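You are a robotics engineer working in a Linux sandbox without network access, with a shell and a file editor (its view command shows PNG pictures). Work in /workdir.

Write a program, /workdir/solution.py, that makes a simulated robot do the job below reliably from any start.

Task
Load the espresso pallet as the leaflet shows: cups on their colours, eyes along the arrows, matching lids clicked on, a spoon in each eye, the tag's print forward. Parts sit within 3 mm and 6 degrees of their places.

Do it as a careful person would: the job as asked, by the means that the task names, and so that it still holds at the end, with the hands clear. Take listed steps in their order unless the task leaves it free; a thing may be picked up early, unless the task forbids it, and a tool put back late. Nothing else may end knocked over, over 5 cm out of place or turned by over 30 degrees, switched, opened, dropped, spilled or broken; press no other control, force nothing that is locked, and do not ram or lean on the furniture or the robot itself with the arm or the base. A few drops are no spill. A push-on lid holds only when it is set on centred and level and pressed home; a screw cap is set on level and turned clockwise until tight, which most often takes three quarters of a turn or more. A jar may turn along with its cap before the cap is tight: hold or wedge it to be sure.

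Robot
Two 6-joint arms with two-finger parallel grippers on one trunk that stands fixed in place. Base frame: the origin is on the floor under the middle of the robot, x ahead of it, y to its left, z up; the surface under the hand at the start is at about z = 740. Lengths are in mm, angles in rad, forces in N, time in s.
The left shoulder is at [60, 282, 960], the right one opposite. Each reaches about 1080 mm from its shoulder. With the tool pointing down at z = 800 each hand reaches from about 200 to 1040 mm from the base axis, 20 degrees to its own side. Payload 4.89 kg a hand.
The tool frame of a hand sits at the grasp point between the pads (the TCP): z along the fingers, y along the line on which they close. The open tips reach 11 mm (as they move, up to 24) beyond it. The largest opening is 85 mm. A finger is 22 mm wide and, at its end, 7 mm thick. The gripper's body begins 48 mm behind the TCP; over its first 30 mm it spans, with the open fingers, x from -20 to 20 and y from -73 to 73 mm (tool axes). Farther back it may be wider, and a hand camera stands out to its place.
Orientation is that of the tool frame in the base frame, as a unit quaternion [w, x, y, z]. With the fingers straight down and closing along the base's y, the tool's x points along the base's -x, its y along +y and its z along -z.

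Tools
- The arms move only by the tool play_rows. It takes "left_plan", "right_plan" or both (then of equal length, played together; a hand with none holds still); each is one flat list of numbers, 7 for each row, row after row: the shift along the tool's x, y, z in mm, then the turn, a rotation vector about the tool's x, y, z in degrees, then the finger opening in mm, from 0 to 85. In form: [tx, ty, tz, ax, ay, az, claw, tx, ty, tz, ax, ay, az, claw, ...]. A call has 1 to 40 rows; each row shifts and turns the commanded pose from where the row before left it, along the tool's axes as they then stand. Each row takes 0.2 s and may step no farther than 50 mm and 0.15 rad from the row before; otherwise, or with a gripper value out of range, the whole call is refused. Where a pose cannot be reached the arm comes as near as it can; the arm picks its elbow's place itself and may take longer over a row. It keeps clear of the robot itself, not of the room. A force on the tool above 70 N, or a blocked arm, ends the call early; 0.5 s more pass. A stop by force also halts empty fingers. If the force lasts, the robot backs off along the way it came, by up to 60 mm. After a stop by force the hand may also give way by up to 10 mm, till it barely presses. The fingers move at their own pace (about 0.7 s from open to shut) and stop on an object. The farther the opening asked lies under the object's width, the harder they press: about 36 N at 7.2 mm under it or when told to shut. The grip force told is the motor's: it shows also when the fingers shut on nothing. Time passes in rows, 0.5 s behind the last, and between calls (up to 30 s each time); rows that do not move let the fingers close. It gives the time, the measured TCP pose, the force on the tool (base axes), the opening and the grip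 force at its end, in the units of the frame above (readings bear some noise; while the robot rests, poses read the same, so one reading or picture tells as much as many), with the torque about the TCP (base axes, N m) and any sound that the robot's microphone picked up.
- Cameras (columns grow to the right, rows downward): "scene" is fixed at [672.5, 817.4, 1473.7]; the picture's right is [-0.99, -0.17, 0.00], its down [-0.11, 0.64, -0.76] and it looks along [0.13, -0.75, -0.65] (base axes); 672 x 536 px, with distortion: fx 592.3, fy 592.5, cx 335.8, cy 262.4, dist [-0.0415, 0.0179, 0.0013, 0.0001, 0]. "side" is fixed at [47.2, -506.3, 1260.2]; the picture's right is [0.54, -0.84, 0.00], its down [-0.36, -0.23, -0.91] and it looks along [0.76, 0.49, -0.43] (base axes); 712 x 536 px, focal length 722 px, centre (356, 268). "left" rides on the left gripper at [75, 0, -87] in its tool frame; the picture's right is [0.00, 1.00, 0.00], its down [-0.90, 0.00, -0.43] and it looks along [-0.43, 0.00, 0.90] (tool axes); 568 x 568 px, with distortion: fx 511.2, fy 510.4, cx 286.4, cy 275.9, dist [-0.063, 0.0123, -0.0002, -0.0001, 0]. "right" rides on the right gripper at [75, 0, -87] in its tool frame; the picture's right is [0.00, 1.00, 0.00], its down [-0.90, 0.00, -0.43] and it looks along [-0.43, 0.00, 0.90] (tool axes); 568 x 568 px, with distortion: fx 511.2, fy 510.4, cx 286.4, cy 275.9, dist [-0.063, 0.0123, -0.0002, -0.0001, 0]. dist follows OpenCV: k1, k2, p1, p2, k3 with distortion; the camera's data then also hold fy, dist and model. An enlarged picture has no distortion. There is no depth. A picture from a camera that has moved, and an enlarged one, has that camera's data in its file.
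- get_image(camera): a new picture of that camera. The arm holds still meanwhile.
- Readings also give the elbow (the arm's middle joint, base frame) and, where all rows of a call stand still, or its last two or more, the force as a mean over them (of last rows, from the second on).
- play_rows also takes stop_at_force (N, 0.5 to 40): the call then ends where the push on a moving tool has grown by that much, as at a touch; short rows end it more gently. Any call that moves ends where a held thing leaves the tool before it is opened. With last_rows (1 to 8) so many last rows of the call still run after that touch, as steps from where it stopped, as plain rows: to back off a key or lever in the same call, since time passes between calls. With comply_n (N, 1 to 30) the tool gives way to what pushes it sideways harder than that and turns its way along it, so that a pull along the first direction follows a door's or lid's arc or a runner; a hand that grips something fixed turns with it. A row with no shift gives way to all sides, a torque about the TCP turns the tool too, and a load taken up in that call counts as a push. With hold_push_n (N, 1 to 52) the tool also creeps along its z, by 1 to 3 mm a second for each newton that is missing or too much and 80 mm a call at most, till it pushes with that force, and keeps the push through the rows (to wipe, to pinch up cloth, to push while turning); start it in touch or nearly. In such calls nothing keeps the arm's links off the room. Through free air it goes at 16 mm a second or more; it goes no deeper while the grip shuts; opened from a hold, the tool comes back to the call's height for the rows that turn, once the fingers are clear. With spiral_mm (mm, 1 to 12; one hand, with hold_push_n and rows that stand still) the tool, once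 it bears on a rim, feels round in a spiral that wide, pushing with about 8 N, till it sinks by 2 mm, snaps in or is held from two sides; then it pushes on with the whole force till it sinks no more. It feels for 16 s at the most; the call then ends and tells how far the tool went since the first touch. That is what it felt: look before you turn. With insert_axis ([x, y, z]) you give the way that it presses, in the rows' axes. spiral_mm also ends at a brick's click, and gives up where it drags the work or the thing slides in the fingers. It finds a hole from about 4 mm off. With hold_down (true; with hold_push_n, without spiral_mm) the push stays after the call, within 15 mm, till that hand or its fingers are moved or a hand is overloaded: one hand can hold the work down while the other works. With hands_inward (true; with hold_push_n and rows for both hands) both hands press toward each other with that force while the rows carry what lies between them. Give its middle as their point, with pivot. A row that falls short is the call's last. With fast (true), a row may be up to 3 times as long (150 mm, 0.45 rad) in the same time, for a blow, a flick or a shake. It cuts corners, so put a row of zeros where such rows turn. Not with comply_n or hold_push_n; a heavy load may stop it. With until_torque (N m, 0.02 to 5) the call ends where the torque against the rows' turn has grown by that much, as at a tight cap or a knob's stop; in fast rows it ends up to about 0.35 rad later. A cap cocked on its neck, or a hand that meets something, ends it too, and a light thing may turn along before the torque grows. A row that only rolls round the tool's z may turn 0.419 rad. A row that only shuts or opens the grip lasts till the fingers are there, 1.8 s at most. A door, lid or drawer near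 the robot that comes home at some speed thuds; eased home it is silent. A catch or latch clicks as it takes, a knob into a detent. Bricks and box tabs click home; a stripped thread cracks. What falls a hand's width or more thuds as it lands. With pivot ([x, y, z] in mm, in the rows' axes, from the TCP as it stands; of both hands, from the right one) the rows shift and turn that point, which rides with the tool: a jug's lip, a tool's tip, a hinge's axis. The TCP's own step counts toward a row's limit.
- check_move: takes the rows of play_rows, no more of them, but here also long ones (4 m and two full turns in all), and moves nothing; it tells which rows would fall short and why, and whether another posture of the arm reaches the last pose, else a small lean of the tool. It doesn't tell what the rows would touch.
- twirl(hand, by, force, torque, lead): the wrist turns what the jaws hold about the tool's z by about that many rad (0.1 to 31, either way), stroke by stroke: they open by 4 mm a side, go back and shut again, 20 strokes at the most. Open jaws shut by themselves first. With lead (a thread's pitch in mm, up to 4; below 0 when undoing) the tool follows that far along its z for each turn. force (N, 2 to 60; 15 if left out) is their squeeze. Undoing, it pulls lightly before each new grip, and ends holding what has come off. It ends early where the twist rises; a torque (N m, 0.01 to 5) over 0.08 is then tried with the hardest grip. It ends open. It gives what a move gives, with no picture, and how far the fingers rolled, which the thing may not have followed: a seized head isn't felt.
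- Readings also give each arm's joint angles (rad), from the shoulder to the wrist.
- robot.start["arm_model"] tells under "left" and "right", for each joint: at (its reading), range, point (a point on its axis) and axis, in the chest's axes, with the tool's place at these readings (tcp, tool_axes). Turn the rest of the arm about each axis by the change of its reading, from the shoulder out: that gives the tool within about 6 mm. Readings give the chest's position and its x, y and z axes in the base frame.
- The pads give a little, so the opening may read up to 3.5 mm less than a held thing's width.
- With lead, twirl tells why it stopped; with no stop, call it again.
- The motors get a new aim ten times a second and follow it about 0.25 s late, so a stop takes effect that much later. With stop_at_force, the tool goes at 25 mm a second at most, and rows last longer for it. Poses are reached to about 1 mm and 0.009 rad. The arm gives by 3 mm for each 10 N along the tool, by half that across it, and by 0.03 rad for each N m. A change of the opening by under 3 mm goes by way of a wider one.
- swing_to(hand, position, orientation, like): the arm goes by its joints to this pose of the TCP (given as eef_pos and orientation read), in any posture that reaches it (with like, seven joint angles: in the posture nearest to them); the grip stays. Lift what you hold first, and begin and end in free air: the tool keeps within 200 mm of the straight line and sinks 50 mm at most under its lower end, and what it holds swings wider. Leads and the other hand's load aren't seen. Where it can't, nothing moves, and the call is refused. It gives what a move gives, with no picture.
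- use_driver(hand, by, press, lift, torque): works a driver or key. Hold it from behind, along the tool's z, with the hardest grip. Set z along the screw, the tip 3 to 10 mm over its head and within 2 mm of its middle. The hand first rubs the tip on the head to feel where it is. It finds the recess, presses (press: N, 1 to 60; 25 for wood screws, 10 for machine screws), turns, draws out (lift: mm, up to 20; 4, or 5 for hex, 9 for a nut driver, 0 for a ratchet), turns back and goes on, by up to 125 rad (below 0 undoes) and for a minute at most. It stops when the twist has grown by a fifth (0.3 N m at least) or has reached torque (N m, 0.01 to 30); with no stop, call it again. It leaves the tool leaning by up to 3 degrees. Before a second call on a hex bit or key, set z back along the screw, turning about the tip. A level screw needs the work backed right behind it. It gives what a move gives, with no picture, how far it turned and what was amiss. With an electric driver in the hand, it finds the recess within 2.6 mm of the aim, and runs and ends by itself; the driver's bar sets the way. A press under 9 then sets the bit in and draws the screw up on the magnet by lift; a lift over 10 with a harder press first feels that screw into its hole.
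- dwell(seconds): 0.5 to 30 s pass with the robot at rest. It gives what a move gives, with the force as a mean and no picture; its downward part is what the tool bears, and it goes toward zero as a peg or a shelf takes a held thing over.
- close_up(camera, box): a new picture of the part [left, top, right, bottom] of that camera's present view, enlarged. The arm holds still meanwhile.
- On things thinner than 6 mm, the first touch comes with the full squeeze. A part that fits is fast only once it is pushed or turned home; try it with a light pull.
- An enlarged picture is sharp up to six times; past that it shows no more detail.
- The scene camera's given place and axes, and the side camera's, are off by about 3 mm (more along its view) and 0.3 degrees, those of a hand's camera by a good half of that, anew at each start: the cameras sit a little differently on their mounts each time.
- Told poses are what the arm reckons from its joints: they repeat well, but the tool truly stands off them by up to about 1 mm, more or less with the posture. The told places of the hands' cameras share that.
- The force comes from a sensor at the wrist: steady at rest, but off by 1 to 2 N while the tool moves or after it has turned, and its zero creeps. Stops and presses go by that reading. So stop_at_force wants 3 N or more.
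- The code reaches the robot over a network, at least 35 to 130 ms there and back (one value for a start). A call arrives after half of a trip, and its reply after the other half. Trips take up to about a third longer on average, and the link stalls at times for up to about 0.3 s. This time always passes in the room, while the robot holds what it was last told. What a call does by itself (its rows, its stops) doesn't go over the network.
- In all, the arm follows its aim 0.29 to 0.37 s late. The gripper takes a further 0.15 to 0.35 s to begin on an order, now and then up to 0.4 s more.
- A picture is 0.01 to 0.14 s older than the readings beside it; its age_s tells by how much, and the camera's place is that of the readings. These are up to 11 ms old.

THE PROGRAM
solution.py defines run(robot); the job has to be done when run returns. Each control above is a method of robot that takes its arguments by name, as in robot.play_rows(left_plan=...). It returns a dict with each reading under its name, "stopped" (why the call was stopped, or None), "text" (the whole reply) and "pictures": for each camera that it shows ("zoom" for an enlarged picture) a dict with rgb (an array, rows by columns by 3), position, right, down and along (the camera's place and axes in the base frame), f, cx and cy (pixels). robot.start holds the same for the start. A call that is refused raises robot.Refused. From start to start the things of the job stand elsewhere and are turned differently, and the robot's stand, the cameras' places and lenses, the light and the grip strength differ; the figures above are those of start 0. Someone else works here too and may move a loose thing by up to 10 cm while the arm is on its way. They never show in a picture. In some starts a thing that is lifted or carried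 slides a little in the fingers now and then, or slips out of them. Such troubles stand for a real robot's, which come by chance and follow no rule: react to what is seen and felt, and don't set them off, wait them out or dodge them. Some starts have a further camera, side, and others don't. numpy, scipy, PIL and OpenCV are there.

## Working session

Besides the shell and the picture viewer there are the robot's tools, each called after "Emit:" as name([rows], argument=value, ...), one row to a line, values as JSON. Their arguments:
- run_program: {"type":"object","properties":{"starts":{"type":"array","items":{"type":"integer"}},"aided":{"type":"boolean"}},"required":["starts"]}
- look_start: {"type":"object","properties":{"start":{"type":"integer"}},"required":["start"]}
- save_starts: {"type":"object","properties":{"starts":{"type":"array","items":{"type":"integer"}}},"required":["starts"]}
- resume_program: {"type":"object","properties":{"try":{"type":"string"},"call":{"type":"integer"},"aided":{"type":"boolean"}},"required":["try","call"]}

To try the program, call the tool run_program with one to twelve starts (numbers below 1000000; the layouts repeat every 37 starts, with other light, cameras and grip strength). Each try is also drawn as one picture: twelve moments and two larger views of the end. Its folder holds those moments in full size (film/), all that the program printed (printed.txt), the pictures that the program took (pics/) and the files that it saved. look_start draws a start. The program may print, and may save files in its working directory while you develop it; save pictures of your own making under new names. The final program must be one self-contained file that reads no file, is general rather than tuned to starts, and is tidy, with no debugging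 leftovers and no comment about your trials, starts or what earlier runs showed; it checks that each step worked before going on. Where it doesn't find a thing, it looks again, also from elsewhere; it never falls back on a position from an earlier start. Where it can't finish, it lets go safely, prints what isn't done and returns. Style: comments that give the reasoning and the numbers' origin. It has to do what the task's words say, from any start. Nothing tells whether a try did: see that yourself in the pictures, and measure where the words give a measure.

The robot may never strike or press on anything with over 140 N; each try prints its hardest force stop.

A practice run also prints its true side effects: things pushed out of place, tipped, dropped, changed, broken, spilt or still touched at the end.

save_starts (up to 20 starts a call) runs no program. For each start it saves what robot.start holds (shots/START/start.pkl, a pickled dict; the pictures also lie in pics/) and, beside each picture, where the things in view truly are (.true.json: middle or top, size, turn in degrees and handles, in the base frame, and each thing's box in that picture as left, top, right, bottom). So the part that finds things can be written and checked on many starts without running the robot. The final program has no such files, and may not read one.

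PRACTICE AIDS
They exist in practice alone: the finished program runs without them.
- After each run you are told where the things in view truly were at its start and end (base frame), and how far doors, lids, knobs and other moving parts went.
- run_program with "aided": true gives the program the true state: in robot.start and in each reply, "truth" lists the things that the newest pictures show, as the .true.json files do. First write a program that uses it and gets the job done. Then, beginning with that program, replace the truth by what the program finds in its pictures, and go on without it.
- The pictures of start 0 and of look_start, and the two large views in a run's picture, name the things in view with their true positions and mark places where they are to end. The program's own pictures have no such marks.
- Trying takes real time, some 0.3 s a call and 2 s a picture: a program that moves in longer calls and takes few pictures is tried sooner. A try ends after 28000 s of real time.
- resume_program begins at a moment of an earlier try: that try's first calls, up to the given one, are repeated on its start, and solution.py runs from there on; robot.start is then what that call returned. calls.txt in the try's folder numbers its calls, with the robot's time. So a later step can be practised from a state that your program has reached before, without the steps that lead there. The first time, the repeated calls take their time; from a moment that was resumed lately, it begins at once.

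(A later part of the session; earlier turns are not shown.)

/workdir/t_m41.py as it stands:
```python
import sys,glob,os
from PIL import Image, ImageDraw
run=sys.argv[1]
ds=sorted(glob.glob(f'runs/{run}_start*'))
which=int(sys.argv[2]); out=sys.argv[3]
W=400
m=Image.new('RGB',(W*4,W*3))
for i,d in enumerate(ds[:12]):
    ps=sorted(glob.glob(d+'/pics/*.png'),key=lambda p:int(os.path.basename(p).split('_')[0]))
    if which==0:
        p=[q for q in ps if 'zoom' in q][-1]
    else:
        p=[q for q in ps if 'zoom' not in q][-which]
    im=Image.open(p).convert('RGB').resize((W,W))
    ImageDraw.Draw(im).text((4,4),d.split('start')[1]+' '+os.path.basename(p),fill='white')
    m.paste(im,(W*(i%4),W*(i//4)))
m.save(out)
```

```bash
cd /workdir && grep -nE "open\(|pickle|imwrite|imread|np\.load|np\.save|truth|json" solution.py | head; grep -niE "#.*(trial|start [0-9]|run [0-9]|earlier run|tried)" solution.py | head; ls
```

```text
689:        # The sides and tool poses that were tried since a part was last put down.
__pycache__
bd.sh
build.sh
built.py
dev
dev_bak1
dev_bak2
dev_bak3
dev_bak4
dev_bak5
dev_bak6
e1.py
e2.py
e3.py
e4.py
e5.py
e6.py
e7.py
e8.py
f.sh
final_v1.py
final_v2.py
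final_v3.py
lg.sh
mk.py
mkm.py
o1.txt
o2.txt
one.sh
pics
runs
s1.py
s2.py
s2a.py
s2b.py
s3.py
s4.py
s5.py
shots
solution.py
start0
t_041.py
t_114.py
t_125.py
t_a.py
t_b.py
t_ba.py
t_bc.py
t_bl.py
t_c.py
t_d.py
t_dot.py
t_drop.py
t_e.py
t_env.py
t_ev.py
t_eye.py
t_f.py
t_fall.py
t_fall2.py
t_fg.py
t_fmc.py
t_fs.py
t_geo.py
t_h.py
t_harness1.py
t_harness2.py
t_hc.py
t_hue.py
t_i.py
t_k.py
t_lay.py
t_lib.py
t_list.py
t_list2.py
t_ls.py
t_m1.py
t_m41.py
t_mc.py
t_mnt.py
t_mont.py
t_p.py
t_p20.py
t_pic.py
t_pk.py
t_r.py
t_r2.py
t_res.py
t_rt.py
t_rt2.py
t_rt3.py
t_s.py
t_sa.py
t_seq.py
t_slide.py
t_sp.py
t_sp2.py
t_sub.py
t_syaw.py
t_syaw2.py
t_tag.py
t_tag2.py
t_tag3.py
t_tc.py
t_tip.py
t_tip2.py
t_tw.py
t_tw2.py
t_tw3.py
t_tw4.py
t_v.py
t_w.py
t_why.py
v
```

```bash
cd /workdir && ls runs/046_start259 && ls runs/046_start259/film && for d in runs/046_start*; do echo "== $d"; tail -n 4 $d/printed.txt; done; python t_m41.py 046 1 v/l46.png; ls runs | tail -5; ls runs/*.png 2>/dev/null | tail -3
```

```text
calls.txt
film
film.png
pics
printed.txt
solution.py
00_0s.png
01_29s.png
02_56s.png
03_90s.png
04_126s.png
05_164s.png
06_201s.png
07_254s.png
08_323s.png
09_405s.png
10_477s.png
11_562s.png
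== runs/046_start259
orange lid: stopped in row 3 (right hand): the held thing left the tool; the commanded pose is now the measured one; trying again
== runs/046_start260
== runs/046_start261
== runs/046_start262
blue cup: it lies otherwise than it seemed; trying again
blue cup: it lies otherwise than it seemed; trying again
red cup: it lies otherwise than it seemed; trying again
blue spoon: it slipped out as it was lifted; trying again
== runs/046_start263
== runs/046_start264
blue lid: stopped in row 2 (left hand): the held thing left the tool; the commanded pose is now the measured one; trying again
== runs/046_start265
blue lid: it lies otherwise than it seemed; trying again
== runs/046_start266
== runs/046_start267
blue spoon: it slipped out as it was lifted; trying again
== runs/046_start268
red cup: it lies otherwise than it seemed; trying again
== runs/046_start269
== runs/046_start270
046_start266
046_start267
046_start268
046_start269
046_start270
```

View /workdir/v/l46.png

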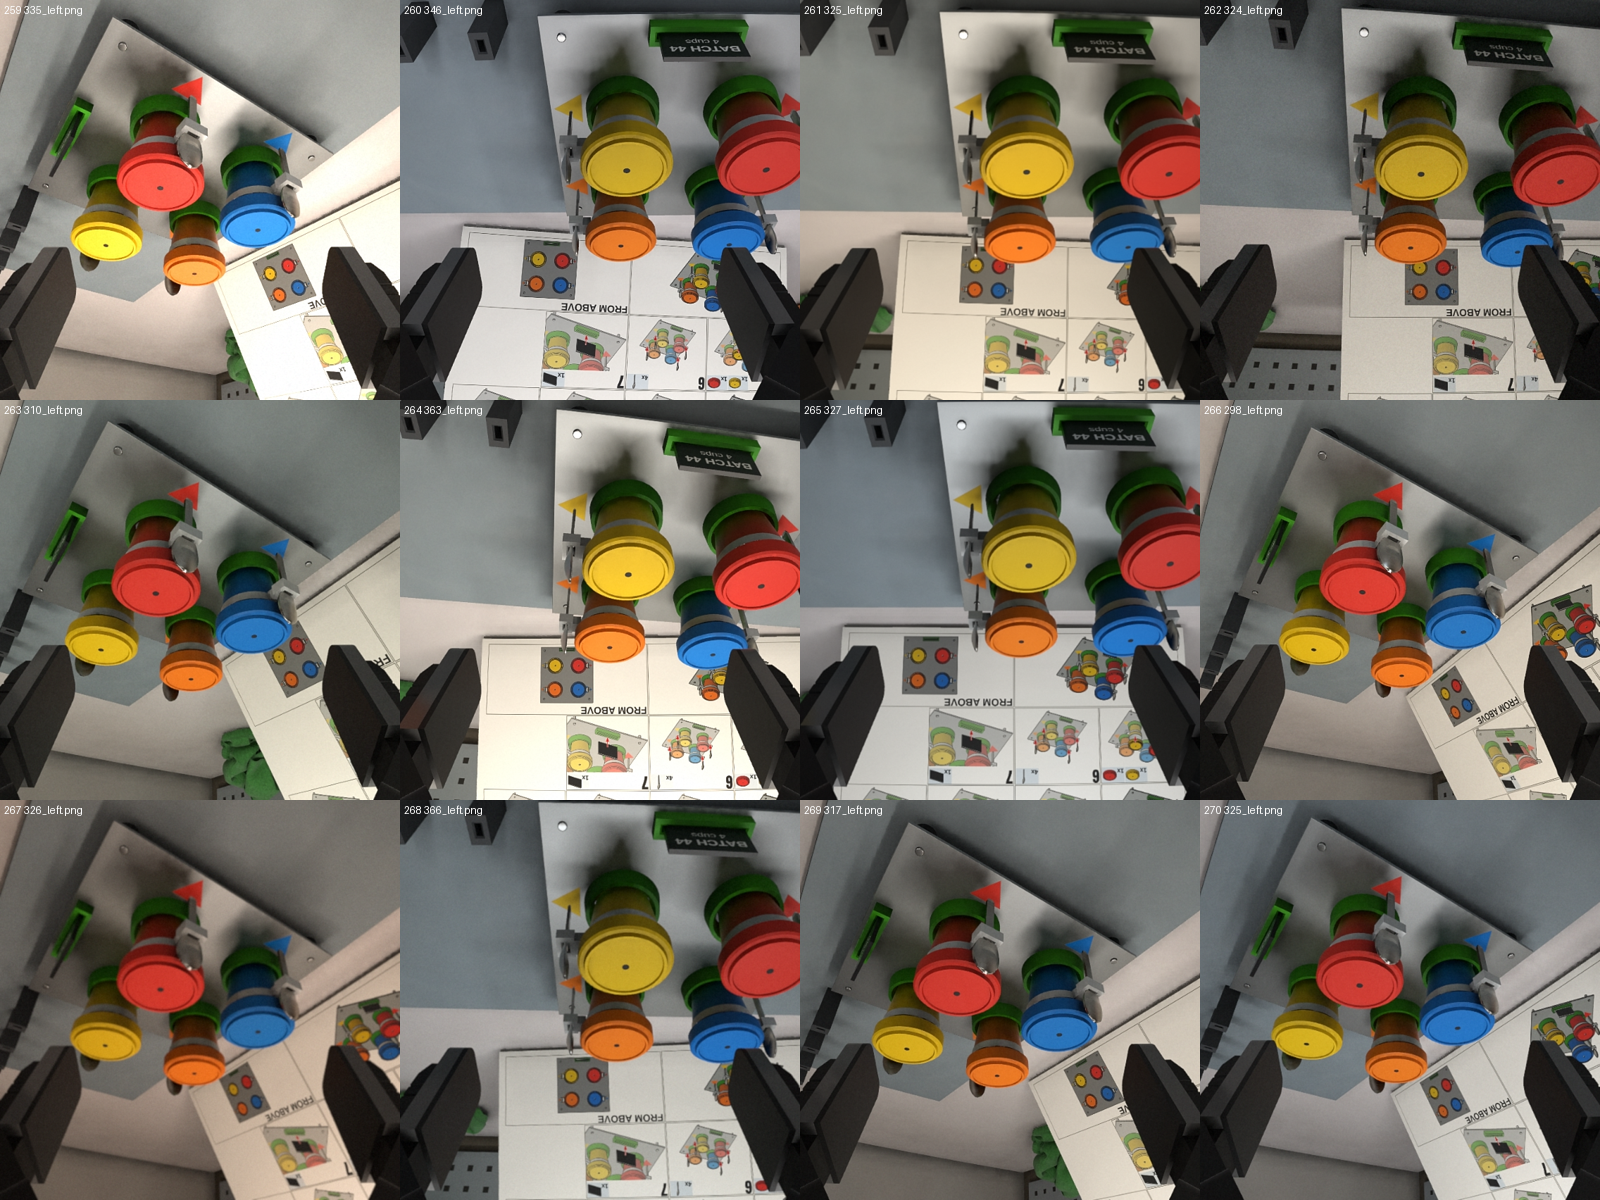

